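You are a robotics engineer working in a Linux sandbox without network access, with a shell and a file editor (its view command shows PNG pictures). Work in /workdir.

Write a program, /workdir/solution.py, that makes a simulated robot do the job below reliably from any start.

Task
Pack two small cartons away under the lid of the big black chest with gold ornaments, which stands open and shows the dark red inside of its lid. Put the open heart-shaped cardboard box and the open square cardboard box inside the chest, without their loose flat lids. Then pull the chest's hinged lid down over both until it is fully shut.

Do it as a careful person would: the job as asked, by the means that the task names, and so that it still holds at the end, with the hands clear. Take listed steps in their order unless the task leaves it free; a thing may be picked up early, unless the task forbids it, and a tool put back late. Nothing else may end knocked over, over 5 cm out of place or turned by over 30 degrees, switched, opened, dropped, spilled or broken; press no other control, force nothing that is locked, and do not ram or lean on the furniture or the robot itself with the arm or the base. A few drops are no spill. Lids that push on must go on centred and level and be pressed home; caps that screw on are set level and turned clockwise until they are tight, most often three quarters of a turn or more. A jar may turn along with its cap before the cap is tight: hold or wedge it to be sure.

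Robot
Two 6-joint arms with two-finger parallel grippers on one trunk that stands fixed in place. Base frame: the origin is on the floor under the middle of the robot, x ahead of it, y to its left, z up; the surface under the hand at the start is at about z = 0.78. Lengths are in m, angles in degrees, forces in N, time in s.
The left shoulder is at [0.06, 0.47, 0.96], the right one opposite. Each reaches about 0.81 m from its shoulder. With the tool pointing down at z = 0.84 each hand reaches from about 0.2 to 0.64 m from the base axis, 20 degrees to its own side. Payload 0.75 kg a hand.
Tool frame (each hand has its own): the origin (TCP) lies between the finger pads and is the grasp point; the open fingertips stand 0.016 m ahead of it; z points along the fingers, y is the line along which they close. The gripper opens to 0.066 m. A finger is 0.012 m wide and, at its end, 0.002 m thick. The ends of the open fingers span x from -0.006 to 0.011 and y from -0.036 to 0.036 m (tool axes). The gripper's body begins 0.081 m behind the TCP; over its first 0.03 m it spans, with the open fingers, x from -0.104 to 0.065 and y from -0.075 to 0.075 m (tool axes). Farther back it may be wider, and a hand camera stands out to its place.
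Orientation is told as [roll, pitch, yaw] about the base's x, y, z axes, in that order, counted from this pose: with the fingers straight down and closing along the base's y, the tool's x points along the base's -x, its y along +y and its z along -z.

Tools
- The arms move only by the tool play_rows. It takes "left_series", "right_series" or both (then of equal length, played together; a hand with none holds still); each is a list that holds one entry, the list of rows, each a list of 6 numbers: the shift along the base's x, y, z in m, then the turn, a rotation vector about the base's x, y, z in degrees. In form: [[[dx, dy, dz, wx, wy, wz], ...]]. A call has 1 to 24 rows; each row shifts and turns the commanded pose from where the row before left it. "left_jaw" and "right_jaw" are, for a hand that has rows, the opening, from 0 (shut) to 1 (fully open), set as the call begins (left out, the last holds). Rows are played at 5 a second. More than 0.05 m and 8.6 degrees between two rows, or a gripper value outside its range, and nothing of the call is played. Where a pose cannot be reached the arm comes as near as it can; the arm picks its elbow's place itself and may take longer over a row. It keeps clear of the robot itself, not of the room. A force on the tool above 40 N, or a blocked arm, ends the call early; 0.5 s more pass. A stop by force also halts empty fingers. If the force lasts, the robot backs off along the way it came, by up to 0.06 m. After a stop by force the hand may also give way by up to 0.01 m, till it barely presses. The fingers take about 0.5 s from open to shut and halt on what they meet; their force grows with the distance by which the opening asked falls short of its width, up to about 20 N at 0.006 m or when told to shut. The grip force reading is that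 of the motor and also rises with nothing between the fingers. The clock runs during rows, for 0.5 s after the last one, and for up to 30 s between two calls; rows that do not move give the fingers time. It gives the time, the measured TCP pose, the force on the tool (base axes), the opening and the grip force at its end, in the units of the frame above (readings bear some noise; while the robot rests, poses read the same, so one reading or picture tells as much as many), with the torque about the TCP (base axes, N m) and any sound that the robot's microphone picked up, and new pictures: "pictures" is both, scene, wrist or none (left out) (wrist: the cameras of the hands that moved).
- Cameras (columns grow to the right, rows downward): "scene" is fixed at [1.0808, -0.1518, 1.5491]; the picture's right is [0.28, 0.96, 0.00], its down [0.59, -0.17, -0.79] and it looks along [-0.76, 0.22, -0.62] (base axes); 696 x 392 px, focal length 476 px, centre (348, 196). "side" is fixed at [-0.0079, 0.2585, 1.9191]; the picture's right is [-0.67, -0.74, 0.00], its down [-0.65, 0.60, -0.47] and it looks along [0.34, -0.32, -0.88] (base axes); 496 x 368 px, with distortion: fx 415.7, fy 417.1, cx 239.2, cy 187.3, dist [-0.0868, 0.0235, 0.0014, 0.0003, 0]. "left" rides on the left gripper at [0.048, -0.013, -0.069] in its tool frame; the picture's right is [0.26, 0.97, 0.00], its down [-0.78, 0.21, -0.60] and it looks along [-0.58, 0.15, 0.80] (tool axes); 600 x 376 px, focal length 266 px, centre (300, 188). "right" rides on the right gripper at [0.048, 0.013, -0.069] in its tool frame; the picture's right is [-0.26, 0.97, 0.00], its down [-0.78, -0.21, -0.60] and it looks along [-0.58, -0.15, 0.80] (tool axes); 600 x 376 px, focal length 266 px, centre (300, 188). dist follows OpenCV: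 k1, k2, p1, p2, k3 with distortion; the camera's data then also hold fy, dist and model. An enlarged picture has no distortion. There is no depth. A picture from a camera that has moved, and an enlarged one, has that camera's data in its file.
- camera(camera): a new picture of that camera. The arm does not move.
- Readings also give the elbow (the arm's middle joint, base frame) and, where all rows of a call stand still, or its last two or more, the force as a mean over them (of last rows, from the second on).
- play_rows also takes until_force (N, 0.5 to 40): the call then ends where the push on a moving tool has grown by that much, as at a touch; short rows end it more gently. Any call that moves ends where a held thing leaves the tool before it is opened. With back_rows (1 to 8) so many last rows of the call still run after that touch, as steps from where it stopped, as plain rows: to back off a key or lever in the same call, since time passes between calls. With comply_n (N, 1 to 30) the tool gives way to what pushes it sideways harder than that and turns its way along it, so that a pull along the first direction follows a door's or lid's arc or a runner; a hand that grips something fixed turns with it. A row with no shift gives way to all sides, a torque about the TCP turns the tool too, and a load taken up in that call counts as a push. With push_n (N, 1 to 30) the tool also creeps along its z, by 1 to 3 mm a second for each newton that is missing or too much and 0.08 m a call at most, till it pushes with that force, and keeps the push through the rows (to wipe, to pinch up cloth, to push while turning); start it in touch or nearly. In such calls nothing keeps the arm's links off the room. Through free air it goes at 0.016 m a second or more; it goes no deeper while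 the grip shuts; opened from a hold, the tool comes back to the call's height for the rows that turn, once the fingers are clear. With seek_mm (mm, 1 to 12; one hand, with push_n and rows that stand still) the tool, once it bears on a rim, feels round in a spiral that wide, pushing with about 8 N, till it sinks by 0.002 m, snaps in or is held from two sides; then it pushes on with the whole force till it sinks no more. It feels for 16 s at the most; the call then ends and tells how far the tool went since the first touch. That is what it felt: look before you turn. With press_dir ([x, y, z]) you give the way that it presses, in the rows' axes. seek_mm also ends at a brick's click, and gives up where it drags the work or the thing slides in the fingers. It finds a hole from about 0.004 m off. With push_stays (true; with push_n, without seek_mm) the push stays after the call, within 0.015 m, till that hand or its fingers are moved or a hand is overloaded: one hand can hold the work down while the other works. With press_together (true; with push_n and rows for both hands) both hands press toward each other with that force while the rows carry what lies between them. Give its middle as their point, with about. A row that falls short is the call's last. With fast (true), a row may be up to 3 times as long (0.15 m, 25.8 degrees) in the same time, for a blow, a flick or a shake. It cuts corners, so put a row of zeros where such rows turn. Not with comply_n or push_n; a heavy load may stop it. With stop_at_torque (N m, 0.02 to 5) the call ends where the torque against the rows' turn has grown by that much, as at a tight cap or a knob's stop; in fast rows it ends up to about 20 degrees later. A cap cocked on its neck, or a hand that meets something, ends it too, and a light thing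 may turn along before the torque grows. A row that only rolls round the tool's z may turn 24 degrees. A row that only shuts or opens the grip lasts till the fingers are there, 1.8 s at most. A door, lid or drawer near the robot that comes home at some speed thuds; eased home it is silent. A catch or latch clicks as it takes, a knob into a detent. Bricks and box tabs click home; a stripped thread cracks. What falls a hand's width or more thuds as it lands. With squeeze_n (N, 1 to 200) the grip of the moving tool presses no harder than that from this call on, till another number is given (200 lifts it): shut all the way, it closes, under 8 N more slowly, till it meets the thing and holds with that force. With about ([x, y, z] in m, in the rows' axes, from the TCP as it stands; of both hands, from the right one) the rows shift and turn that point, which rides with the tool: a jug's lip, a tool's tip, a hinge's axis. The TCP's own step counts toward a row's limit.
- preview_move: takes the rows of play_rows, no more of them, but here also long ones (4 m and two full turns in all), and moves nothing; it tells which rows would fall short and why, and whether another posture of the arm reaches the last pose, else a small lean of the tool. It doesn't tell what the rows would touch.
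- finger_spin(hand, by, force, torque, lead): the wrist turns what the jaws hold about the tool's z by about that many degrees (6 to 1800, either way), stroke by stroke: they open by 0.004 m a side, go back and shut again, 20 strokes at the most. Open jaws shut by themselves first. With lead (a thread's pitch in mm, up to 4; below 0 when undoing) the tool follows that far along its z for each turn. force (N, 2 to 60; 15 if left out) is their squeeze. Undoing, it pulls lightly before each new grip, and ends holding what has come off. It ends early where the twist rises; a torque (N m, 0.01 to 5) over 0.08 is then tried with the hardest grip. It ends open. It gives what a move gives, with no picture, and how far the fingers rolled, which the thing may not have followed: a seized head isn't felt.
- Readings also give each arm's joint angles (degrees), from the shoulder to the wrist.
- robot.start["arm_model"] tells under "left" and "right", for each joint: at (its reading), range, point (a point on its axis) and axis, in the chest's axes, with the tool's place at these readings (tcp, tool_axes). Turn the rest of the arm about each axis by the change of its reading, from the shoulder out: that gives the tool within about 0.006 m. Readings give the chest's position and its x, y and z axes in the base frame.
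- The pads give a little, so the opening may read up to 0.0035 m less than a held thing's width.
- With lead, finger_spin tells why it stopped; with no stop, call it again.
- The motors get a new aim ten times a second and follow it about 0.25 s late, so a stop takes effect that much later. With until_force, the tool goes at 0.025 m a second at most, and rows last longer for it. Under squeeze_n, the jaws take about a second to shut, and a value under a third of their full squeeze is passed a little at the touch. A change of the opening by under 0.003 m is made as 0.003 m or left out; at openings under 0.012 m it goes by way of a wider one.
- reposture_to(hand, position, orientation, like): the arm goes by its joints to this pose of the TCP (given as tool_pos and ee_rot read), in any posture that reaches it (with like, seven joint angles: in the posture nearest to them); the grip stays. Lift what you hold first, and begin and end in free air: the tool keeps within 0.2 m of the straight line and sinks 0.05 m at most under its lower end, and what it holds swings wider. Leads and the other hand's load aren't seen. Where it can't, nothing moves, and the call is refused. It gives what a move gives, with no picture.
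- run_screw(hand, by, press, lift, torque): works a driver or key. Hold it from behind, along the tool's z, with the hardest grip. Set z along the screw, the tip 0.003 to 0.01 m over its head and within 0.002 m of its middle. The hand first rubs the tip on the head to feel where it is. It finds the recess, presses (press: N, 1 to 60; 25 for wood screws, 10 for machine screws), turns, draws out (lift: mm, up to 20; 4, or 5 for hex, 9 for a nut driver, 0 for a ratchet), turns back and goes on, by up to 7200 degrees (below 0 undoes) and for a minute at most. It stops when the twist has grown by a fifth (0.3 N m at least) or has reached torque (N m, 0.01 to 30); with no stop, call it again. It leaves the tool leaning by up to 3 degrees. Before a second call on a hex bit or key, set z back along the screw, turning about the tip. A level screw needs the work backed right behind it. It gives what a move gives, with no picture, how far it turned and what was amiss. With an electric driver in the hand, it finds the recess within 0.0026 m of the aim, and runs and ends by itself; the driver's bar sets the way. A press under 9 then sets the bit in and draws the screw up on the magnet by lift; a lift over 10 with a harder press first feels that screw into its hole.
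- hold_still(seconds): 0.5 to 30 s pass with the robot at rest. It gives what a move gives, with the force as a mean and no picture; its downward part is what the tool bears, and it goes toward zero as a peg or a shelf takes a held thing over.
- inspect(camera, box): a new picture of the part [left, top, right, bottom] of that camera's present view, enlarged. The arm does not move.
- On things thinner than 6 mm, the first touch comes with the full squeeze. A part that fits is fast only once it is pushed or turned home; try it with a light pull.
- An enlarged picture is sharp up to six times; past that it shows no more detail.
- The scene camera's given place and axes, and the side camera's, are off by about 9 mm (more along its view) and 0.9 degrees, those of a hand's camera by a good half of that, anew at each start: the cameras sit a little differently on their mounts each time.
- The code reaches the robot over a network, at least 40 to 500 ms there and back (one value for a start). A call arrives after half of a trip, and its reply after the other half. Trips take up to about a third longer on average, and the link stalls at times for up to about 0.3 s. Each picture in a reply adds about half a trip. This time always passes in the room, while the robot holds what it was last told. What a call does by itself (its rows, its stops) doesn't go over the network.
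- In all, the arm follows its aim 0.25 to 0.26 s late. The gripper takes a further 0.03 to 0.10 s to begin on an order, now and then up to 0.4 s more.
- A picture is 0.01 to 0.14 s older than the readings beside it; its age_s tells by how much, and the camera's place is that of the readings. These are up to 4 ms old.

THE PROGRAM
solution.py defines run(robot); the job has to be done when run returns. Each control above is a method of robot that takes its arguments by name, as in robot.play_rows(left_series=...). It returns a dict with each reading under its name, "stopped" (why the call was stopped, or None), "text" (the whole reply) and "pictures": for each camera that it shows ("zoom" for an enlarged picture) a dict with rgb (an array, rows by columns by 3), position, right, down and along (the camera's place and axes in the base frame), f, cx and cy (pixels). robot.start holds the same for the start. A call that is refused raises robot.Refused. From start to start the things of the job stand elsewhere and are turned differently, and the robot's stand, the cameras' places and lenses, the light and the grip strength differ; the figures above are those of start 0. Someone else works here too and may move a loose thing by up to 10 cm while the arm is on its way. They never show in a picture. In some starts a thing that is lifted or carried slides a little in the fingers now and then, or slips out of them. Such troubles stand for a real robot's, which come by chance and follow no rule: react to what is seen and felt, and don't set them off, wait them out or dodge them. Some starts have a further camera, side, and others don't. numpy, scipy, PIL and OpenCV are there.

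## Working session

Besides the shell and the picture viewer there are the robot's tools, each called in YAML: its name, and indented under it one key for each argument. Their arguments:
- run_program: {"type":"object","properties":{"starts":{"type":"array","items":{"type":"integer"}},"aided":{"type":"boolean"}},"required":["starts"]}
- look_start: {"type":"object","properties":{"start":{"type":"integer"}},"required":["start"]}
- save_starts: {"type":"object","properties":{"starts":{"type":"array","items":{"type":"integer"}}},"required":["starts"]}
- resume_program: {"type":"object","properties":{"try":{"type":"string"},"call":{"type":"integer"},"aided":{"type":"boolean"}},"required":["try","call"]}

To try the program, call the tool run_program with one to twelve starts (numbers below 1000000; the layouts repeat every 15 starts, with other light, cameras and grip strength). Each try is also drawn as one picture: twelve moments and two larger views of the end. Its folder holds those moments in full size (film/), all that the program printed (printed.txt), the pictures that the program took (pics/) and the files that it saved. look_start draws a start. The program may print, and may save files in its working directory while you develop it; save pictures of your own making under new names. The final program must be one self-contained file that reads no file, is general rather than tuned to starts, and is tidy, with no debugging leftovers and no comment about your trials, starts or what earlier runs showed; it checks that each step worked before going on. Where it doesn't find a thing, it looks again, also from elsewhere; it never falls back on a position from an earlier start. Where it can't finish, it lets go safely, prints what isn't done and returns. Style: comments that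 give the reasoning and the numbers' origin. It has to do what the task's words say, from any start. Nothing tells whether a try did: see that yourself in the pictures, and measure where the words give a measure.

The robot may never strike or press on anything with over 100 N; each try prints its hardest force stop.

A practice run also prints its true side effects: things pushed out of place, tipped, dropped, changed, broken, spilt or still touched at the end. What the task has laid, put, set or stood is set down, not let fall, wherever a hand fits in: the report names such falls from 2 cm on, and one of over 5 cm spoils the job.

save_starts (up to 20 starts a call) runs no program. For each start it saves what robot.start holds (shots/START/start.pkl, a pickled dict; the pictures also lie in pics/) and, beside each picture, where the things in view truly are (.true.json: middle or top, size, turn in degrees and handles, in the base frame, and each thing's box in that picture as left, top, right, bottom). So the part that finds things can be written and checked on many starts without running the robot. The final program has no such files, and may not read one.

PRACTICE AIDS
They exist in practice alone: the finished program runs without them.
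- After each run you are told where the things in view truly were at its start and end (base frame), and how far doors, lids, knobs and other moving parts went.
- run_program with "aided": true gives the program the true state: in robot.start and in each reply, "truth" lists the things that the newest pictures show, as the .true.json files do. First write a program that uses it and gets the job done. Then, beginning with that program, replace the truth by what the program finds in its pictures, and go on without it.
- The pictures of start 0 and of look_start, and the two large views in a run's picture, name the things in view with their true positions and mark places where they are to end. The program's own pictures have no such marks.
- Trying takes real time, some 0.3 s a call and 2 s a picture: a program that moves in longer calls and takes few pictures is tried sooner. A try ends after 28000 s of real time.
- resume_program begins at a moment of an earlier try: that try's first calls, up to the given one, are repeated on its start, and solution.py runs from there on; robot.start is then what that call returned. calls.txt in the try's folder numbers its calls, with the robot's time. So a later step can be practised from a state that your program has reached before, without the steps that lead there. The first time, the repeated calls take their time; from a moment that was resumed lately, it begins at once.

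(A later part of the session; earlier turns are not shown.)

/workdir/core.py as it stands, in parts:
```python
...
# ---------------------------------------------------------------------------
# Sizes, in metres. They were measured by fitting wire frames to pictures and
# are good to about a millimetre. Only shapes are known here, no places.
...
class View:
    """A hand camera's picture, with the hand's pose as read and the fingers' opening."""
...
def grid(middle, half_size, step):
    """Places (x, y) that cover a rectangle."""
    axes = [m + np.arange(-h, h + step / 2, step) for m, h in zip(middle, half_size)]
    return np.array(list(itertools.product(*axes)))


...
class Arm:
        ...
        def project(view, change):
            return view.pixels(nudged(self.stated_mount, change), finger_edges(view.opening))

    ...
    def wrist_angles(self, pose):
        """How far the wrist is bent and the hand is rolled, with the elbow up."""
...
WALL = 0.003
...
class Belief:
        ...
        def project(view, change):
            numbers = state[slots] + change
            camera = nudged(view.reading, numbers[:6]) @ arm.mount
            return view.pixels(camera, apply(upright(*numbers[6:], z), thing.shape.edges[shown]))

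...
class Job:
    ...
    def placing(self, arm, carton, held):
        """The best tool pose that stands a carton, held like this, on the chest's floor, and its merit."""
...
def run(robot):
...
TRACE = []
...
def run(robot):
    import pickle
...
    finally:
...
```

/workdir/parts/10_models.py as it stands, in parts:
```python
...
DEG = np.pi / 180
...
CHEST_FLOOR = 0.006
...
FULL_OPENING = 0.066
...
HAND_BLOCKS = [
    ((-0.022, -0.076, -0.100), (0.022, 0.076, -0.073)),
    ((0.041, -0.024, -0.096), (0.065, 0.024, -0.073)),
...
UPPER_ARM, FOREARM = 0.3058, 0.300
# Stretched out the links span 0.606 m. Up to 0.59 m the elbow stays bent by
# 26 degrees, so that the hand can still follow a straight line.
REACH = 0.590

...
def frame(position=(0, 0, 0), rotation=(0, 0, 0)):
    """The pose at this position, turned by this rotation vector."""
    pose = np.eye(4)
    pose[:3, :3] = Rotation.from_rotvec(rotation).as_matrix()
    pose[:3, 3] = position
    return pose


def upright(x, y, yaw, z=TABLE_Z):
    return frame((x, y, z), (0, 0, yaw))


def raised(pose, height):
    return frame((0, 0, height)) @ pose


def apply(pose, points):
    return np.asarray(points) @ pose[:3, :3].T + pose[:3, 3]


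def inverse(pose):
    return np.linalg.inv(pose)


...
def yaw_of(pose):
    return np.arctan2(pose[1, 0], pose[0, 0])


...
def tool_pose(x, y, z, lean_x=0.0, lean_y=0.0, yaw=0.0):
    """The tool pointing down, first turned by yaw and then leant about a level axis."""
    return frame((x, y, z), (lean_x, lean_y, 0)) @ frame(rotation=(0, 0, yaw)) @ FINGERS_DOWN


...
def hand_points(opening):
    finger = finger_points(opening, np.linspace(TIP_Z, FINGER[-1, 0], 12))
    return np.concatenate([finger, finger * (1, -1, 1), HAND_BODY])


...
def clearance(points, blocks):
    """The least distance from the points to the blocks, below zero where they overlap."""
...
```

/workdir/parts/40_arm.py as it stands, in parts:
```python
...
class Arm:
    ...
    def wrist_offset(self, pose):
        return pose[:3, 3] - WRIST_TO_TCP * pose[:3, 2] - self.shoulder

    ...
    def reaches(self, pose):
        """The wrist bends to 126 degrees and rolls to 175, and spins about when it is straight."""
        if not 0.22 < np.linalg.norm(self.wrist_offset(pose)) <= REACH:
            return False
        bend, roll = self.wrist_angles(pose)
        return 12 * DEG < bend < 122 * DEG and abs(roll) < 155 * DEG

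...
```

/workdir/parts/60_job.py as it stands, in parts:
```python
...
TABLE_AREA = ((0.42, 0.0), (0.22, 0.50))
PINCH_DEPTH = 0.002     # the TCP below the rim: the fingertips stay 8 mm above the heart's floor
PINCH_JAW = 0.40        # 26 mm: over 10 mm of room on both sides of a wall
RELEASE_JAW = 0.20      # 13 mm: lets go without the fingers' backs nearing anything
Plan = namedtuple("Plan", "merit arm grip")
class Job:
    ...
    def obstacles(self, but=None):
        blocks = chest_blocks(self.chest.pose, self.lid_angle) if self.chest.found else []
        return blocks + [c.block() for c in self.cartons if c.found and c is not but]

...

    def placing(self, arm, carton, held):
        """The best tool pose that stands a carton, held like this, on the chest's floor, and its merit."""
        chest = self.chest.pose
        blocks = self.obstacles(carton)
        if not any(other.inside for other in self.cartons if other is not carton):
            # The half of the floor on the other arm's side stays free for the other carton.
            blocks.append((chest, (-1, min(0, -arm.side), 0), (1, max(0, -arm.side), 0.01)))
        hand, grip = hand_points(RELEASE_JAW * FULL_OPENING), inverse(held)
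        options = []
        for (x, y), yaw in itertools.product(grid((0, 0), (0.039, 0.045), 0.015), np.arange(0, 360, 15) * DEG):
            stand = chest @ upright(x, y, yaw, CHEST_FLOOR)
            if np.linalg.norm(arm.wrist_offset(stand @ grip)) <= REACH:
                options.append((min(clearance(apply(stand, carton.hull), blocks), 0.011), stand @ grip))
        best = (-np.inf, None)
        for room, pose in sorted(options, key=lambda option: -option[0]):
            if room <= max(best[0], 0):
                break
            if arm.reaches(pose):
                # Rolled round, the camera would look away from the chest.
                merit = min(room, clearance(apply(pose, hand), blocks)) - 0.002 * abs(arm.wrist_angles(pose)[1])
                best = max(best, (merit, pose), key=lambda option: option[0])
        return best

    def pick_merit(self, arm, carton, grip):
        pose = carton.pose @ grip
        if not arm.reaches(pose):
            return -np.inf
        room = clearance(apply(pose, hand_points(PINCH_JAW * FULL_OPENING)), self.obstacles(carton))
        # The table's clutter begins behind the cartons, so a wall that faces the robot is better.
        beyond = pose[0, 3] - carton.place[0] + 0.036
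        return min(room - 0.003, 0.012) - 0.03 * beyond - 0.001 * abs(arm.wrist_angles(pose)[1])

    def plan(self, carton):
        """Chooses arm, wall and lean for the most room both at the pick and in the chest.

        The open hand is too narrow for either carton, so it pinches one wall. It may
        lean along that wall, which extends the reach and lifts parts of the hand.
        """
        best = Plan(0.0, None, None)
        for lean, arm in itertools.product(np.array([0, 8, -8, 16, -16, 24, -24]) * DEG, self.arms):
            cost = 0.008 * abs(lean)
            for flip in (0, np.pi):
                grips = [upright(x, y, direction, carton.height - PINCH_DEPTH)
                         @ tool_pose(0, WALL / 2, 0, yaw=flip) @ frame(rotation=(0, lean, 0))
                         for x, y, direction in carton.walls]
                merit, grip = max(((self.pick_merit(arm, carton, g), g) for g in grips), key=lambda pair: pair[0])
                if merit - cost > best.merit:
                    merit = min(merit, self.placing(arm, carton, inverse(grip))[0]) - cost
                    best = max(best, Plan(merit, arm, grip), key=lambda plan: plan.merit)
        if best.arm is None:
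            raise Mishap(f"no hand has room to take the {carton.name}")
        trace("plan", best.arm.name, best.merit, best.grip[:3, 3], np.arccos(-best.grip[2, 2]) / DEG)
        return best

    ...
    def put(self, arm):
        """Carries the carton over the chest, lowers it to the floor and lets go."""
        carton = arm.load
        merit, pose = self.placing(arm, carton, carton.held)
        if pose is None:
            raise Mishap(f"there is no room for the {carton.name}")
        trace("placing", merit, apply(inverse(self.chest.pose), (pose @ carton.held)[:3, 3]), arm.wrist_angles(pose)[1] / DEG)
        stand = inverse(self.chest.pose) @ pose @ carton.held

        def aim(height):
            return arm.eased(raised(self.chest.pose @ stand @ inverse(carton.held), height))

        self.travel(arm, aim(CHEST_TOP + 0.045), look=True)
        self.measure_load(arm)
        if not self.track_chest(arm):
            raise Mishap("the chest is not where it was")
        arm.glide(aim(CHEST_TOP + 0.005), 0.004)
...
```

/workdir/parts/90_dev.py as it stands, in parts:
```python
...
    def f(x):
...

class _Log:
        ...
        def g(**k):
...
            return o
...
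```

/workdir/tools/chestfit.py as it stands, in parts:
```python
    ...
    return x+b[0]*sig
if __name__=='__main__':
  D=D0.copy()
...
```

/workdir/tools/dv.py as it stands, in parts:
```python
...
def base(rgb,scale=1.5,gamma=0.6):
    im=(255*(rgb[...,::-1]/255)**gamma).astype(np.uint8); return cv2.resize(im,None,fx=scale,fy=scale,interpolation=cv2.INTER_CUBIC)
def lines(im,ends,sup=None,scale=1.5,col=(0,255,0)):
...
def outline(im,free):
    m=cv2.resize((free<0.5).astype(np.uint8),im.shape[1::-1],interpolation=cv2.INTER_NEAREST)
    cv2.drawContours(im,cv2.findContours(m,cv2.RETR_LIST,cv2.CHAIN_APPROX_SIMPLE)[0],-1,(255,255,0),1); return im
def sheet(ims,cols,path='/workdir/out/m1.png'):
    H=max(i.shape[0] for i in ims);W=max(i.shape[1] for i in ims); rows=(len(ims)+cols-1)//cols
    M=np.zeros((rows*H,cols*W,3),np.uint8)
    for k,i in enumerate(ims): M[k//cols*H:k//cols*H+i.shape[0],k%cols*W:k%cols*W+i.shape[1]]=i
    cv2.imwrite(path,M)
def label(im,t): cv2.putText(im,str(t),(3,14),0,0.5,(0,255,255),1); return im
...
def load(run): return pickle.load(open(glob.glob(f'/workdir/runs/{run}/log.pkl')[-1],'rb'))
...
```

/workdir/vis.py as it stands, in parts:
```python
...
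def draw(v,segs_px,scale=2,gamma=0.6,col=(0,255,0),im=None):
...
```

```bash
                        return
                    holder = self.pick(carton)
                self.put(holder)
            except Mishap as mishap:
                print(f"Trying again: {mishap}.")
                for arm in self.arms:
                    self.rise(arm)
        raise Mishap(f"the {carton.name} could not be packed")

E
cat > parts/70_lid.py <<'E'
    # -- The lid ----------------------------------------------------------------------

    def lid_grip(self, arm, angle, depth, tilt, under):
        """The tool pose, from the arm's own side, with the open fingers astride the lid.

        The lower fingertip is depth inside the lid's side edge and so far under its
        plate, and the fingers point down at the lid's plane by tilt.
        """
        s = arm.side
        sideways = np.eye(4)
        sideways[:3, :3] = np.array([(-1, 0, 0), (0, 0, -s), (0, -s, 0)]).T
        tip = frame((-LID_GRIP_RADIUS, s * (LID_HALF_WIDTH - depth), -under), (s * tilt, 0, 0))
        return lid_frame(self.chest.pose, angle) @ tip @ sideways @ frame((0, -s * FULL_OPENING / 2, -TIP_Z))

    def close_lid(self):
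        def stretch(arm):
            return np.linalg.norm(arm.wrist_offset(self.lid_grip(arm, self.lid_angle, LID_GRIP_DEPTH, 0, 0.012)))

        arm = min(self.arms, key=stretch)
        self.inspect_chest(arm)
        angle = self.lid_angle
        self.travel(arm, self.lid_grip(arm, angle - 25 * DEG, -0.09, 0, 0.012), jaw=1.0)
        self.travel(arm, self.lid_grip(arm, angle, -0.07, 0, 0.012), look=True)
        self.track_chest(arm)
        arm.glide(self.lid_grip(arm, angle, -0.02, 0, 0.012), 0.003)
        self.track_chest(arm)
        arm.glide(self.lid_grip(arm, angle, LID_GRIP_DEPTH, 0, 0.012), 0.004)
        arm.look()
        for degrees in np.arange(angle / DEG - 10, 0, -10):
            tilt = 25 * DEG * np.clip((70 - degrees) / 50, 0, 1)
            pose = self.lid_grip(arm, degrees * DEG, LID_GRIP_DEPTH, tilt, 0.012 * (degrees > 70))
            arm.shift_to(pose)
            trace("lid", degrees, difference(pose, arm.pose)[:3] * 1000, difference(pose, arm.pose)[3:] / DEG)
            if degrees % 30 < 11: arm.look()
        for depth in (LID_GRIP_DEPTH, 0.02, 0.01, 0.003, -0.004, -0.012):
            pose = self.lid_grip(arm, 0, depth, 25 * DEG, -0.004 if depth > 0.025 else -0.002)
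            arm.shift_to(pose, 0.002)
            trace("lid out", depth, difference(pose, arm.pose)[:3] * 1000, difference(pose, arm.pose)[3:] / DEG)
            if depth in (0.02, 0.003): arm.look()
        arm.glide(raised(self.lid_grip(arm, 0, -0.07, 25 * DEG, 0), 0.04), 0.02)
        self.lid_angle = 0.0
        arm.look()
        middle = apply(self.chest.pose, (0, 0, CHEST_TOP + 0.05))
        for pose in itertools.islice(self.viewpoints(arm, middle, 0.32, 30 * DEG), 2):
            self.travel(arm, pose, jaw=1.0, look=True)
        self.travel(arm, self.park_pose(arm))


LID_GRIP_RADIUS = 0.15
LID_GRIP_DEPTH = 0.03


def run(robot):
    job = Job(robot)
    try:
        job.survey()
        for carton in job.cartons:
            job.pack(carton)
        job.close_lid()
    except Mishap as mishap:
        print(f"Not done: {mishap}.")
E
sed -i 's/^import itertools/import itertools\nfrom collections import namedtuple/' parts/10_models.py
cat > parts/90_dev.py <<'E'


TRACE = []
CALLS = []
def trace(*a):
    def f(x):
        if isinstance(x, (float, np.floating)): return f"{x:.3f}"
        if isinstance(x, np.ndarray): return np.array2string(x, precision=3 if np.abs(x).max() < 0.999 else 2, suppress_small=True)
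        if isinstance(x, tuple): return "(" + " ".join(map(f, x)) + ")"
        return str(x)
    TRACE.append(f"[{len(CALLS)-1}] " + " ".join(map(f, a)))

class _Log:
    def __init__(s, robot):
        s.r = robot; s.Refused = robot.Refused; s.start = robot.start; CALLS[:] = [('start', {}, robot.start)]
    def __getattr__(s, n):
        f = getattr(s.r, n)
        def g(**k):
            o = f(**k); CALLS.append((n, k, o))
            if 'heard' in o['text']: trace('HEARD', o['text'][o['text'].index('heard'):][:60].replace('\n', ' '))
            if o['stopped']: trace('STOPPED', o['stopped'])
            return o
        return g

_run, _print = run, print
def print(*a):
    trace('PRINT', *a); _print(*a)
def run(robot):
    import pickle
    try: _run(_Log(robot))
    finally:
        if not hasattr(robot, 'offline'):
            pickle.dump(CALLS, open('log.pkl', 'wb')); open('trace.txt', 'w').write('\n'.join(TRACE) + '\n')
E
cat > build.py <<'E'
import sys,glob,re
P=sorted(p for p in glob.glob('/workdir/parts/[1-8]*.py') if 'arm0' not in p)
s=''.join(open(p).read() for p in P)
open('/workdir/core.py','w').write(s+open('/workdir/parts/90_dev.py').read())
if 'final' in sys.argv:
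    s=''.join(l for l in s.splitlines(True) if not re.match(r'\s*trace\(',l))
    open('/workdir/solution.py','w').write(s)
else: open('/workdir/solution.py','w').write(open('/workdir/core.py').read())
E
python build.py; cat > tools/tplan.py <<'E'
from dv import *
import core; from core import *
class R: pass
for n in range(15):
    r=R(); r.start=pickle.load(open(f'/workdir/shots/{n}/start.pkl','rb')); T=layout(n); J=Job(r); t=time.time()
    J.chest.place[:]=*T['black chest']['centre'][:2],0; J.chest.found=True; line=f"{n} chest {J.chest.place[:2]}"
    for c,nm in zip(J.cartons,('heart box','square box')):
        y=T[nm]['yaw']*DEG; p=np.array(T[nm]['centre'][:2])+(0.0054*np.array([-np.sin(y),np.cos(y)]) if nm[0]=='h' else 0); c.place[:]=*p,y; c.found=True
    for c in J.cartons:
        try: m,a,g=J.plan(c)
        except Mishap as e: line+=' FAIL'; continue
        m2,P=J.placing(a,c,inverse(g)); S=P@inverse(g); lean=np.arctan2(g[2,0],-g[2,2])/DEG
        line+=f" | {a.name[0]} m{m*1000:.1f} pick{J.pick_merit(a,c,g)*1000:.1f} put{m2*1000:.1f} lean{lean:.0f} roll{a.wrist_angles(c.pose@g)[1]/DEG:.0f}>{a.wrist_angles(P)[1]/DEG:.0f} at{np.round(apply(inverse(J.chest.pose),S[:3,3])[:2]*1000)}"
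        c.place[:]=*S[:2,3],yaw_of(S); c.z=TABLE_Z+CHEST_FLOOR
    print(line,[round(float(np.linalg.norm(a.wrist_offset(J.lid_grip(a,LID_OPEN,.03,0,.012)))),3) for a in J.arms],round(time.time()-t,1))
E
python tools/tplan.py
```

```text
0 chest [ 0.42 -0.05] | l m4.1 pick10.0 put4.1 lean0 roll13>17 at[-39.  45.] | r m9.5 pick10.5 put9.5 lean0 roll-80>-43 at[ 36. -30.] [0.56, 0.526] 0.7
1 chest [0.42 0.  ] | l m8.9 pick10.9 put10.1 lean8 roll46>27 at[21. 45.] | r m9.6 pick10.3 put9.6 lean0 roll84>-40 at[-39. -45.] [0.541, 0.541] 0.7
2 chest [0.42 0.05] | l m7.6 pick8.7 put10.0 lean8 roll137>29 at[21. 45.] | r m5.1 pick11.1 put5.1 lean0 roll-47>-35 at[  6. -45.] [0.526, 0.56] 2.0
3 chest [0.42 0.  ] | l m8.2 pick10.2 put9.3 lean8 roll-72>34 at[-24.  45.] | r m9.6 pick11.4 put9.6 lean0 roll-21>-40 at[ 36. -45.] [0.541, 0.541] 0.9
4 chest [ 0.47 -0.05] FAIL | r m7.5 pick10.8 put7.5 lean0 roll14>-44 at[ -9. -45.] [0.606, 0.575] 1.4
5 chest [0.42 0.1 ] | l m8.0 pick10.6 put9.2 lean8 roll-15>39 at[-24.  45.] FAIL [0.516, 0.583] 1.3
6 chest [0.42 0.05] | l m8.6 pick9.7 put10.0 lean8 roll97>29 at[21. 45.] | r m5.1 pick11.4 put5.1 lean0 roll-16>-35 at[  6. -45.] [0.526, 0.56] 1.6
7 chest [0.42 0.  ] | l m8.2 pick10.6 put9.3 lean8 roll-27>34 at[-24.  45.] | r m9.6 pick10.9 put9.6 lean0 roll-60>-40 at[ 36. -45.] [0.541, 0.541] 0.9
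8 chest [0.42 0.  ] | l m6.8 pick10.2 put7.9 lean8 roll76>-11 at[-9. 45.] | r m9.7 pick9.9 put9.7 lean0 roll-100>-38 at[  6. -45.] [0.541, 0.541] 1.5
9 chest [ 0.42 -0.05] | l m4.7 pick10.9 put4.7 lean0 roll42>8 at[-9. 45.] | r m9.5 pick10.3 put9.5 lean0 roll27>-43 at[-39. -45.] [0.56, 0.526] 1.3
10 chest [0.42 0.  ] | l m5.0 pick11.1 put5.0 lean0 roll36>-2 at[21. 45.] | r m9.7 pick11.5 put9.7 lean0 roll-12>-38 at[  6. -45.] [0.541, 0.541] 1.0
11 chest [0.42 0.  ] | l m8.6 pick9.7 put10.1 lean8 roll-51>27 at[21. 45.] | r m9.6 pick10.3 put9.6 lean0 roll-5>-40 at[-39. -45.] [0.541, 0.541] 0.8
12 chest [0.47 0.05] | l m6.7 pick10.4 put6.7 lean0 roll73>-122 at[-24.  45.] | r m1.4 pick11.5 put2.5 lean-8 roll0>-41 at[ -9. -45.] [0.574, 0.606] 1.5
13 chest [0.42 0.  ] | l m8.2 pick10.5 put9.3 lean8 roll-21>34 at[-24.  45.] | r m9.6 pick10.7 put9.6 lean0 roll22>-40 at[ 36. -45.] [0.541, 0.541] 0.9
14 chest [0.42 0.  ] | l m8.2 pick10.0 put9.3 lean8 roll-82>34 at[-24.  45.] | r m9.6 pick10.5 put9.6 lean0 roll-78>-40 at[ 36. -45.] [0.541, 0.541] 0.8
```

```bash
cd /workdir; sed -i 's/((-0.022, -0.076, -0.100), (0.022, 0.076, -0.073)),/((-0.022, -0.076, -0.105), (0.022, 0.076, -0.079)),/' parts/10_models.py; python build.py; cat > tools/tplan2.py <<'E'
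from dv import *
import core; from core import *
class R: pass
r=R(); r.start=pickle.load(open(f'/workdir/shots/0/start.pkl','rb'))
for ch,ai,ci in(((.47,-.05),0,0),((.42,.1),1,1),((.47,.05),1,1),((.42,-.05),0,0)):
  for reach,depth in((.59,.002),(.595,.002),(.59,-.003),(.595,-.003)):
    core.REACH=reach; J=Job(r); J.chest.place[:]=*ch,0; J.chest.found=True; a=J.arms[ai]; c=J.cartons[ci]; line=f'{ch} {c.name[:5]} R{reach} d{depth}'
    for lean in(0,4,8,12,16,24,32,-8,-16):
        b=[]
        for flip in(0,np.pi):
            x,y,d=c.walls[0]; g=upright(x,y,d,c.height-depth)@tool_pose(0,WALL/2,0,yaw=flip)@frame(rotation=(0,-lean*DEG,0))
            m,P=J.placing(a,c,inverse(g)); b.append((m,None if P is None else int(a.wrist_angles(P)[1]/DEG)))
        m=max(b,key=lambda x:x[0]); line+=f' | {lean}:{m[0]*1000:.1f} {m[1]}'
    print(line)
E
python tools/tplan2.py
```

```text
(0.47, -0.05) heart R0.59 d0.002 | 0:-8.1 -39 | 4:-0.3 34 | 8:-4.3 35 | 12:-5.1 -12 | 16:-5.1 -12 | 24:-5.8 -30 | 32:-6.8 -54 | -8:2.1 -143 | -16:-2.7 -137
(0.47, -0.05) heart R0.595 d0.002 | 0:-1.6 48 | 4:-0.3 34 | 8:-3.8 -13 | 12:-5.1 -12 | 16:-4.3 -29 | 24:-5.8 -30 | 32:-5.0 -55 | -8:2.1 -143 | -16:-2.4 -122
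(0.47, -0.05) heart R0.59 d-0.003 | 0:-8.1 -39 | 4:0.6 34 | 8:0.6 36 | 12:-1.5 40 | 16:-3.8 -12 | 24:-0.8 -30 | 32:-6.7 -54 | -8:2.1 -143 | -16:1.5 149
(0.47, -0.05) heart R0.595 d-0.003 | 0:-4.2 64 | 4:0.6 34 | 8:0.6 36 | 12:-1.5 40 | 16:-1.5 -29 | 24:-0.8 -30 | 32:-5.0 -55 | -8:2.1 -143 | -16:2.3 131
(0.42, 0.1) squar R0.59 d0.002 | 0:-7.5 56 | 4:-7.3 -29 | 8:-6.2 -32 | 12:-0.2 -35 | 16:-3.4 -37 | 24:-5.9 -44 | 32:-7.2 -31 | -8:-9.6 -119 | -16:-0.6 140
(0.42, 0.1) squar R0.595 d0.002 | 0:-7.5 56 | 4:-7.3 -29 | 8:2.8 -33 | 12:-0.2 -35 | 16:-3.4 -37 | 24:-5.9 -44 | 32:-7.2 -31 | -8:3.9 146 | -16:-0.6 140
(0.42, 0.1) squar R0.59 d-0.003 | 0:-7.5 56 | 4:-7.3 -29 | 8:-5.5 -32 | 12:3.3 -35 | 16:1.6 -37 | 24:-2.7 -44 | 32:-7.1 -31 | -8:-8.9 131 | -16:1.2 140
(0.42, 0.1) squar R0.595 d-0.003 | 0:-7.5 56 | 4:-6.9 -46 | 8:7.8 -33 | 12:3.3 -35 | 16:1.6 -37 | 24:-2.7 -44 | 32:-7.1 -31 | -8:3.9 146 | -16:1.2 140
(0.47, 0.05) squar R0.59 d0.002 | 0:-7.2 48 | 4:-1.0 -54 | 8:2.5 -40 | 12:-0.5 -42 | 16:-3.7 -45 | 24:-5.7 66 | 32:-7.4 50 | -8:4.1 139 | -16:-0.3 132
(0.47, 0.05) squar R0.595 d0.002 | 0:-5.7 -36 | 4:6.8 -38 | 8:2.5 -40 | 12:-0.5 -42 | 16:-3.7 -45 | 24:-5.7 66 | 32:-7.4 50 | -8:4.2 138 | -16:-0.3 132
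(0.47, 0.05) squar R0.59 d-0.003 | 0:-7.2 48 | 4:-1.0 -54 | 8:7.5 -40 | 12:3.0 -42 | 16:1.3 -45 | 24:-2.6 66 | 32:-2.4 49 | -8:4.1 139 | -16:1.5 132
(0.47, 0.05) squar R0.595 d-0.003 | 0:-5.7 -36 | 4:7.6 -38 | 8:7.5 -40 | 12:3.0 -42 | 16:1.3 -45 | 24:-2.6 66 | 32:-2.4 49 | -8:4.2 138 | -16:1.5 132
(0.42, -0.05) heart R0.59 d0.002 | 0:5.8 -147 | 4:4.5 -135 | 8:5.7 -30 | 12:3.1 -31 | 16:0.7 -33 | 24:-0.8 -53 | 32:0.5 -74 | -8:5.8 -128 | -16:-1.5 96
(0.42, -0.05) heart R0.595 d0.002 | 0:6.4 133 | 4:4.5 -134 | 8:5.7 -30 | 12:3.1 -31 | 16:1.0 -64 | 24:0.3 -69 | 32:0.5 -74 | -8:5.8 -128 | -16:-1.5 96
(0.42, -0.05) heart R0.59 d-0.003 | 0:8.9 32 | 4:5.3 0 | 8:5.8 -30 | 12:7.1 -48 | 16:5.7 -33 | 24:-0.8 -53 | 32:0.5 -74 | -8:7.0 114 | -16:3.4 113
(0.42, -0.05) heart R0.595 d-0.003 | 0:8.9 32 | 4:6.7 -14 | 8:5.8 -30 | 12:7.1 -48 | 16:5.7 -33 | 24:1.0 -68 | 32:0.5 -74 | -8:7.7 43 | -16:3.4 113
```

```bash
cd /workdir; python - <<'E'
s=open('parts/60_job.py').read()
a=s.index('    def placing('); b=s.index('    def pick_merit')
s=s[:a]+'''    def placing(self, arm, carton, held):
        """Where in the chest a carton that is held like this had best stand.

        Gives the merit (the clearance, less small penalties) and the carton's pose in the chest.
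        """
        chest = self.chest.pose
        blocks = self.obstacles(carton)
        if not any(other.inside for other in self.cartons if other is not carton):
            # The half of the floor on the other arm's side stays free for the other carton.
            blocks.append((chest, (-1, min(0, -arm.side), 0), (1, max(0, -arm.side), 0.01)))
        hand, grip = hand_points(RELEASE_JAW * FULL_OPENING), inverse(held)
        options = []
        for (x, y), yaw in itertools.product(grid((0, 0), (0.045, 0.048), 0.012), np.arange(0, 360, 15) * DEG):
            stand = upright(x, y, yaw, CHEST_FLOOR)
            if np.linalg.norm(arm.wrist_offset(chest @ stand @ grip)) <= REACH:
                options.append((min(clearance(apply(chest @ stand, carton.hull), blocks), 0.011), stand))
        best = (HOPELESS, None)
        for room, stand in sorted(options, key=lambda option: -option[0]):
            if room <= max(best[0], 0.002):
                break
            # At full stretch the hand only clears the rim if it stops 4 mm short of the floor.
            for gap in (0.0, 0.004):
                pose = chest @ raised(stand, gap) @ grip
                if arm.reaches(pose):
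                    # Rolled round, the camera would look away from the chest.
                    penalty = 0.002 * abs(arm.wrist_angles(pose)[1]) + 0.75 * gap
                    merit = min(room, clearance(apply(pose, hand), blocks)) - penalty
                    best = max(best, (merit, raised(stand, gap)), key=lambda option: option[0])
        return best

'''+s[b:]
a=s.index('        best = Plan(0.0'); b=s.index('        if best.arm is None')
s=s[:a]+'''        best = Plan(HOPELESS, None, None)
        leans = np.array([0, 6, -6, 12, -12, 20, -20]) * DEG
        for depth, lean, arm, flip in itertools.product(PINCH_DEPTHS, leans, self.arms, (0, np.pi)):
            penalty = 0.008 * abs(lean) + 0.6 * (PINCH_DEPTHS[0] - depth)
            grips = [upright(x, y, direction, carton.height - depth)
                     @ tool_pose(0, WALL / 2, 0, yaw=flip) @ frame(rotation=(0, lean, 0))
                     for x, y, direction in carton.walls]
            merit, grip = max(((self.pick_merit(arm, carton, g), g) for g in grips), key=lambda pair: pair[0])
            if merit - penalty > best.merit:
                merit = min(merit, self.placing(arm, carton, inverse(grip))[0]) - penalty
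                best = max(best, Plan(merit, arm, grip), key=lambda plan: plan.merit)
'''+s[b:]
s=s.replace('''PINCH_DEPTH = 0.002     # the TCP below the rim: the fingertips stay 8 mm above the heart's floor
''','''# The TCP below the rim. The fingertips go 17 mm in, 8 mm short of the heart's floor,
# or 12 mm where the hand needs the height.
PINCH_DEPTHS = (0.002, -0.003)
HOPELESS = -0.004       # the merit of a plan that has no clearance left
''')
s=s.replace('''        merit, pose = self.placing(arm, carton, carton.held)
        if pose is None:''','''        merit, stand = self.placing(arm, carton, carton.held)
        if stand is None:''')
s=s.replace('''        trace("placing", merit, apply(inverse(self.chest.pose), (pose @ carton.held)[:3, 3]), arm.wrist_angles(pose)[1] / DEG)
        stand = inverse(self.chest.pose) @ pose @ carton.held
''','''        trace("placing", merit, stand[:3, 3], yaw_of(stand) / DEG)
''')
open('parts/60_job.py','w').write(s)
s=open('parts/10_models.py').read()
s=s.replace("Up to 0.59 m the elbow stays bent by\n# 26 degrees","Up to 0.595 m the elbow stays bent by\n# 22 degrees").replace("REACH = 0.590","REACH = 0.595")
open('parts/10_models.py','w').write(s)
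s=open('tools/tplan.py').read()
s=s.replace("m2,P=J.placing(a,c,inverse(g)); S=P@inverse(g);","m2,S=J.placing(a,c,inverse(g)); S=J.chest.pose@S; P=S@g;").replace("[:2]*1000)}","*1000)} z{(g[2,3]-c.height)*1000:.0f}").replace("for n in range(15)","for n in (0,2,3,4,5,9,10,12)")
open('tools/tplan.py','w').write(s)
E
python build.py; python tools/tplan.py
```

```text
0 chest [ 0.42 -0.05] | l m7.4 pick10.0 put7.4 lean0 roll13>104 at[-45.  48.   6.] z-2 | r m10.5 pick10.5 put10.6 lean0 roll-80>-11 at[ 27. -24.   6.] z-2 [0.56, 0.526] 1.5
2 chest [0.42 0.05] | l m8.3 pick10.6 put10.0 lean12 roll-30>29 at[-33.  48.   6.] z-2 | r m9.8 pick11.1 put9.8 lean0 roll-47>-35 at[  3. -48.   6.] z-2 [0.526, 0.56] 3.4
3 chest [0.42 0.  ] | l m8.2 pick10.2 put9.1 lean6 roll-74>49 at[-21.  48.   6.] z-2 | r m9.6 pick11.4 put9.6 lean0 roll-21>-39 at[ 15. -48.   6.] z-2 [0.541, 0.541] 2.7
4 chest [ 0.47 -0.05] | l m2.4 pick10.4 put3.2 lean6 roll-54>-144 at[-9. 48.  6.] z-2 | r m9.4 pick10.8 put9.4 lean0 roll14>-45 at[  3. -48.   6.] z-2 [0.606, 0.575] 3.4
5 chest [0.42 0.1 ] | l m8.0 pick10.6 put8.9 lean6 roll-15>54 at[-21.  48.   6.] z-2 | r m0.4 pick10.2 put2.1 lean12 roll14>143 at[ 15. -48.   6.] z-2 [0.516, 0.583] 3.8
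9 chest [ 0.42 -0.05] | l m6.7 pick10.9 put9.7 lean0 roll42>8 at[-9. 48.  6.] z3 | r m10.0 pick10.3 put10.0 lean0 roll27>-29 at[-33. -36.   6.] z-2 [0.56, 0.526] 3.7
10 chest [0.42 0.  ] | l m7.5 pick9.1 put10.1 lean12 roll-130>27 at[-33.  48.   6.] z-2 | r m10.2 pick11.5 put10.2 lean0 roll-12>-24 at[ 27. -36.   6.] z-2 [0.541, 0.541] 2.5
12 chest [0.47 0.05] | l m9.7 pick10.5 put10.8 lean6 roll65>-4 at[-9. 48.  6.] z-2 | r m5.7 pick11.5 put9.6 lean-6 roll0>-41 at[  3. -48.   6.] z3 [0.574, 0.606] 2.8
```

run_program:
  starts: [33]

```text
start 33: the program ran to its end; ended at 68 s after 25 calls; force stops 0; side effects: heart box is still touched; picture: runs/011_start33/film.png
truly, at the start (base frame, m): heart box middle [0.41, 0.207, 0.794], turned 176.0 degrees; black chest top [0.42, 0.0, 0.786], turned -90.0 degrees; square box middle [0.401, -0.259, 0.797], turned -33.0 degrees; black chest lid middle [0.558, 0.0, 0.973], turned to 100.0 degrees (shut 0.0, open 100.0); black chest middle [0.42, 0.0, 0.83], turned -90.0 degrees; blank film middle [0.365, -0.61, 0.78], its own corners [[0.47, -0.462, 0.78], [0.26, -0.462, 0.78], [0.26, -0.758, 0.78], [0.47, -0.759, 0.78]], 100% lying open; power key middle [0.55, -0.632, 0.831], slid to -0.0 (shut 0.0, open 0.002)
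truly, at the end (base frame, m): heart box middle [0.39, 0.049, 0.943], turned 30.0 degrees; black chest top [0.42, 0.0, 0.786], turned -90.0 degrees; square box middle [0.401, -0.259, 0.797], turned -33.0 degrees; black chest lid middle [0.558, 0.0, 0.973], turned to 100.0 degrees (shut 0.0, open 100.0); black chest middle [0.42, 0.0, 0.83], turned -90.0 degrees; ink pad middle [0.54, 0.325, 0.787], turned -90.0 degrees; ink pad lid middle [0.69, 0.185, 0.783], turned 0.0 degrees; rubber stamp middle [0.61, 0.305, 0.814], turned -90.0 degrees; blank film middle [0.365, -0.61, 0.78], its own corners [[0.47, -0.462, 0.78], [0.26, -0.462, 0.78], [0.26, -0.758, 0.78], [0.47, -0.759, 0.78]], 100% lying open; flat brush middle [0.78, -0.042, 0.89], turned -158.0 degrees; water jar middle [0.785, 0.135, 0.83], turned -90.0 degrees; ochre paint pot middle [0.79, 0.035, 0.81], turned -90.0 degrees; round brush middle [0.793, -0.092, 0.889], turned -17.0 degrees; plant spray bottle trigger middle [0.764, -0.18, 0.96], turned to -0.0 degrees (shut 0.0, open 20.0); brush pot middle [0.795, -0.065, 0.83], turned -90.0 degrees; rose sculpture middle [0.778, 0.302, 0.849], turned -90.0 degrees
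truly, parts that move: black chest lid turns from 0 (shut) to 100 (open) degrees: 100 at the start, 100 to 100 on the way, 100 at the end; power key slides from 0 (shut) to 2 (open) mm: -0 at the start, -0 to -0 on the way, -0 at the end; plant spray bottle trigger turns from 0 (shut) to 20 (open) degrees: -0 at the start, -0 to -0 on the way, -0 at the end
Trying again: the chest is not where it was.
Trying again: the heart-shaped box is not seen in the fingers.
Trying again: the heart-shaped box is not seen in the fingers.
Trying again: the heart-shaped box is not seen in the fingers.
Trying again: the heart-shaped box is not seen in the fingers.
Trying again: the heart-shaped box is not seen in the fingers.
Not done: the heart-shaped box could not be packed.
```

```bash
cd /workdir; cat runs/*_start33/trace.txt | cut -c1-170
```

```text
cat: 'runs/*_start33/trace.txt': No such file or directory
```

```bash
cd /workdir; ls runs/011_start33; cat runs/011_start33/printed.txt | tail -3; ls *.pkl *.txt 2>/dev/null
```

```text
calls.txt
film
film.png
pics
printed.txt
solution.py
Trying again: the heart-shaped box is not seen in the fingers.
Trying again: the heart-shaped box is not seen in the fingers.
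Not done: the heart-shaped box could not be packed.
```

```bash
cd /workdir; sed -i "s/if not hasattr(robot, 'offline'):/if type(robot).__name__ != 'Replay':/" parts/90_dev.py; python build.py
```

```text
(no output)
```

run_program:
  starts: [33]

```text
start 33: the program ran to its end; ended at 69 s after 25 calls; force stops 0; side effects: heart box is still touched; picture: runs/012_start33/film.png
truly, at the start (base frame, m): heart box middle [0.41, 0.207, 0.794], turned 176.0 degrees; black chest top [0.42, 0.0, 0.786], turned -90.0 degrees; square box middle [0.401, -0.259, 0.797], turned -33.0 degrees; black chest lid middle [0.558, 0.0, 0.973], turned to 100.0 degrees (shut 0.0, open 100.0); black chest middle [0.42, 0.0, 0.83], turned -90.0 degrees; blank film middle [0.365, -0.61, 0.78], its own corners [[0.47, -0.462, 0.78], [0.26, -0.462, 0.78], [0.26, -0.758, 0.78], [0.47, -0.759, 0.78]], 100% lying open; power key middle [0.55, -0.632, 0.831], slid to -0.0 (shut 0.0, open 0.002)
truly, at the end (base frame, m): heart box middle [0.403, 0.047, 0.94], turned 30.0 degrees; black chest top [0.42, 0.0, 0.786], turned -90.0 degrees; square box middle [0.401, -0.259, 0.797], turned -33.0 degrees; black chest lid middle [0.558, 0.0, 0.973], turned to 100.0 degrees (shut 0.0, open 100.0); black chest middle [0.42, 0.0, 0.83], turned -90.0 degrees; ink pad middle [0.54, 0.325, 0.787], turned -90.0 degrees; ink pad lid middle [0.69, 0.185, 0.783], turned 0.0 degrees; rubber stamp middle [0.61, 0.305, 0.814], turned -90.0 degrees; flat brush middle [0.78, -0.042, 0.89], turned -158.0 degrees; blank film middle [0.365, -0.61, 0.78], its own corners [[0.47, -0.462, 0.78], [0.26, -0.462, 0.78], [0.26, -0.758, 0.78], [0.47, -0.759, 0.78]], 100% lying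 open; water jar middle [0.785, 0.135, 0.83], turned -90.0 degrees; ochre paint pot middle [0.79, 0.035, 0.81], turned -90.0 degrees; round brush middle [0.793, -0.092, 0.889], turned -17.0 degrees; plant spray bottle trigger middle [0.764, -0.18, 0.96], turned to -0.0 degrees (shut 0.0, open 20.0); brush pot middle [0.795, -0.065, 0.83], turned -90.0 degrees; rose sculpture middle [0.778, 0.302, 0.849], turned -90.0 degrees
truly, parts that move: black chest lid turns from 0 (shut) to 100 (open) degrees: 100 at the start, 100 to 100 on the way, 100 at the end; power key slides from 0 (shut) to 2 (open) mm: -0 at the start, -0 to -0 on the way, -0 at the end; plant spray bottle trigger turns from 0 (shut) to 20 (open) degrees: -0 at the start, -0 to -0 on the way, -0 at the end
Trying again: the heart-shaped box is not seen in the fingers.
Trying again: the heart-shaped box is not seen in the fingers.
Trying again: the chest is not where it was.
Trying again: the heart-shaped box is not seen in the fingers.
Trying again: the heart-shaped box is not seen in the fingers.
Trying again: the heart-shaped box is not seen in the fingers.
Not done: the heart-shaped box could not be packed.
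```

```bash
cd /workdir; cat runs/012_start33/trace.txt | cut -c1-150 | grep -v '  carton.* 0\.[0-4][0-9][0-9] [0-9.]* -\?[0-9.]*$'
```

```text
[2] spot chest (0.804 0.987) (0.780 0.987) (0.420 1.000) (0.802 0.987)
[2] track chest 0.748 0.835
[2]   carton [0.4  0.2  3.07] 0.780 0.769 1.000 0.490
[2]   carton [0.64 0.51 1.6 ] 0.780 0.506 1.000 0.013
[2]   carton [ 0.406 -0.261  0.987] 0.780 0.679 1.000 0.440
[2]   carton [ 0.38 -0.25  1.02] 0.780 0.516 1.000 0.022
[2]   carton [ 0.392 -0.071 -0.007] 0.786 0.548 0.727 0.021
[2] plan left 0.008 [ 0.019 -0.017  0.026] 6.000
[2] travel right [ 0.28 -0.45  1.12] 10 0.292 0.030
[3] travel left [0.32 0.09 1.13] 7 0.196 0.030
[4] track chest 0.818 0.823
[4]   carton [0.4  0.2  3.08] 0.780 0.871 1.000 0.697
[4] plan left 0.008 [ 0.019 -0.017  0.026] 6.000
[4] travel left [0.387 0.215 0.916] 15 0.077 0.030
[8]   carton [0.41 0.2  3.11] 0.780 0.719 0.854 0.791
[8] shift [5.22 3.04 0.  ] 1.614 0.010
[11]   carton [0.41 0.2  3.11] 0.780 0.656 0.792 0.818
[11] shift [0.3   0.321 0.   ] 0.310 0.010
[14] at grip [-0.477 -0.196  0.31 ] [-0.119  0.106  0.048]
[18] load [-0.716  0.28  -0.189] [-0.38 -0.57  2.89] 0.536 0.625 0.001
[18] load [-0.005  0.01  -0.417] [-0.242 -0.058  0.155] 0.537 0.625 0.001
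[18] placing 0.009 [-0.021  0.048  0.006] 30.000
[18] travel left [0.424 0.041 0.956] 35 0.049 0.030
[20] load [-0.126 -0.101 -0.351] [-0.207 -0.693  0.456] 0.455 0.625 0.001
[20] load [-0.705 -0.068  0.355] [0.12 1.31 0.12] 0.440 0.625 0.001
[20] PRINT Trying again: the heart-shaped box is not seen in the fingers.
[20] placing 0.009 [-0.021  0.048  0.006] 30.000
[20] travel left [0.424 0.042 0.957] 1 0.049 0.030
[21] load [ 0.791  0.013 -0.103] [ 0.05 -1.07 -0.38] 0.494 0.625 0.001
[21] load [-0.874 -0.103 -0.87 ] [-0.881  0.877  0.903] 0.488 0.625 0.001
[21] PRINT Trying again: the heart-shaped box is not seen in the fingers.
[21] placing 0.008 [-0.021  0.048  0.006] 15.000
[21] travel left [0.422 0.035 0.956] 3 0.049 0.030
[22] load [0.18 0.19 1.16] [ 1.07  0.42 -0.84] 0.514 0.625 0.001
[22] load [ 0.003  0.002 -0.014] [-0.009 -0.013  0.001] 0.513 0.625 0.001
[22] track chest 0.728 0.165
[22] PRINT Trying again: the chest is not where it was.
[22] placing 0.009 [-0.021  0.048  0.006] 30.000
[22] travel left [0.424 0.041 0.957] 3 0.048 0.030
[23] load [-0.16 -0.23 -0.68] [-0.596 -0.331  0.739] 0.484 0.625 0.001
[23] load [-0.008 -0.01  -0.004] [-0.013  0.018 -0.003] 0.487 0.625 0.001
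[23] PRINT Trying again: the heart-shaped box is not seen in the fingers.
[23] placing 0.009 [-0.021  0.048  0.006] 30.000
[23] travel left [0.424 0.042 0.956] 1 0.048 0.030
[24] load [0.797 0.156 0.426] [ 0.49 -1.06 -0.69] 0.508 0.625 0.001
[24] load [ 0.043  0.089 -0.393] [-0.241  0.009  0.049] 0.498 0.625 0.001
[24] PRINT Trying again: the heart-shaped box is not seen in the fingers.
[24] placing 0.009 [-0.021  0.048  0.006] 30.000
[24] travel left [0.424 0.041 0.956] 1 0.049 0.030
[25] load [ 0.002 -0.033  0.211] [ 0.093 -0.165 -0.066] 0.491 0.625 0.001
[25] load [-0.012 -0.008 -0.31 ] [-0.277 -0.173  0.11 ] 0.485 0.625 0.001
[25] PRINT Trying again: the heart-shaped box is not seen in the fingers.
[25] PRINT Not done: the heart-shaped box could not be packed.
```

```bash
cd /workdir; cat > tools/replay.py <<'E'
"""replay.py RUN [calls to draw...] : replays a logged run offline with the present core and draws the fits made at these calls"""
from dv import *
import core
class Done(Exception): pass
class Replay:
    Refused=RuntimeError
    def __init__(s,L): s.L=L; s.i=0; s.start=L[0][2]
    def __getattr__(s,n):
        def g(**k):
            s.i+=1
            if s.i>=len(s.L) or s.i>s.last: raise Done
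            return s.L[s.i][2]
        return g
def replay(run,want=(),last=999,scale=1.0,every=False):
    L=load(run); r=Replay(L); r.last=last; ims={}; al=core.align; vi=core.View.__init__
    def init(s,p,*a): vi(s,p,*a); s.rgb=p['rgb']; s.call=r.i
    def spy(views,project,cov,span):
        x,c,sup=al(views,project,cov,span); v=views[-1]
        if v.call in want:
            key=(v.call,id(v))
            if key not in ims: ims[key]=label(outline(base(v.rgb,scale),v.free),v.call)
            if every or np.nanmean(sup)>0.4: lines(ims[key],project(v,x),sup[-len(project(v,x)):],scale)
        return x,c,sup
    core.align=spy; core.View.__init__=init; core.TRACE.clear(); pr=core._print; core._print=lambda *a:None
    try: core.run(r)
    except Done: pass
    finally: core.align=al; core.View.__init__=vi; core._print=pr
    for c in want:
        if not any(k[0]==c for k in ims):
            for h,p in L[c][2].get('pictures',{}).items(): ims[c,h]=label(base(p['rgb'],scale),c)
    return [ims[k] for k in sorted(ims,key=lambda k:k[0])]
if __name__=='__main__':
    want=[int(a) for a in sys.argv[2:] if a.isdigit()]; sc=[float(a) for a in sys.argv[2:] if '.' in a]
    ims=replay(sys.argv[1],want,max(want) if want else 999,sc[0] if sc else 1.0,'all' in sys.argv)
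    if want: sheet(ims,2 if (sc and sc[0]>1) or len(ims)==4 else 3)
    if 'trace' in sys.argv or not want: print('\n'.join(core.TRACE))
E
rm -f out/m1.png; python tools/replay.py 012_start33 8 11 18 22 1.4
```

```text
(no output)
```

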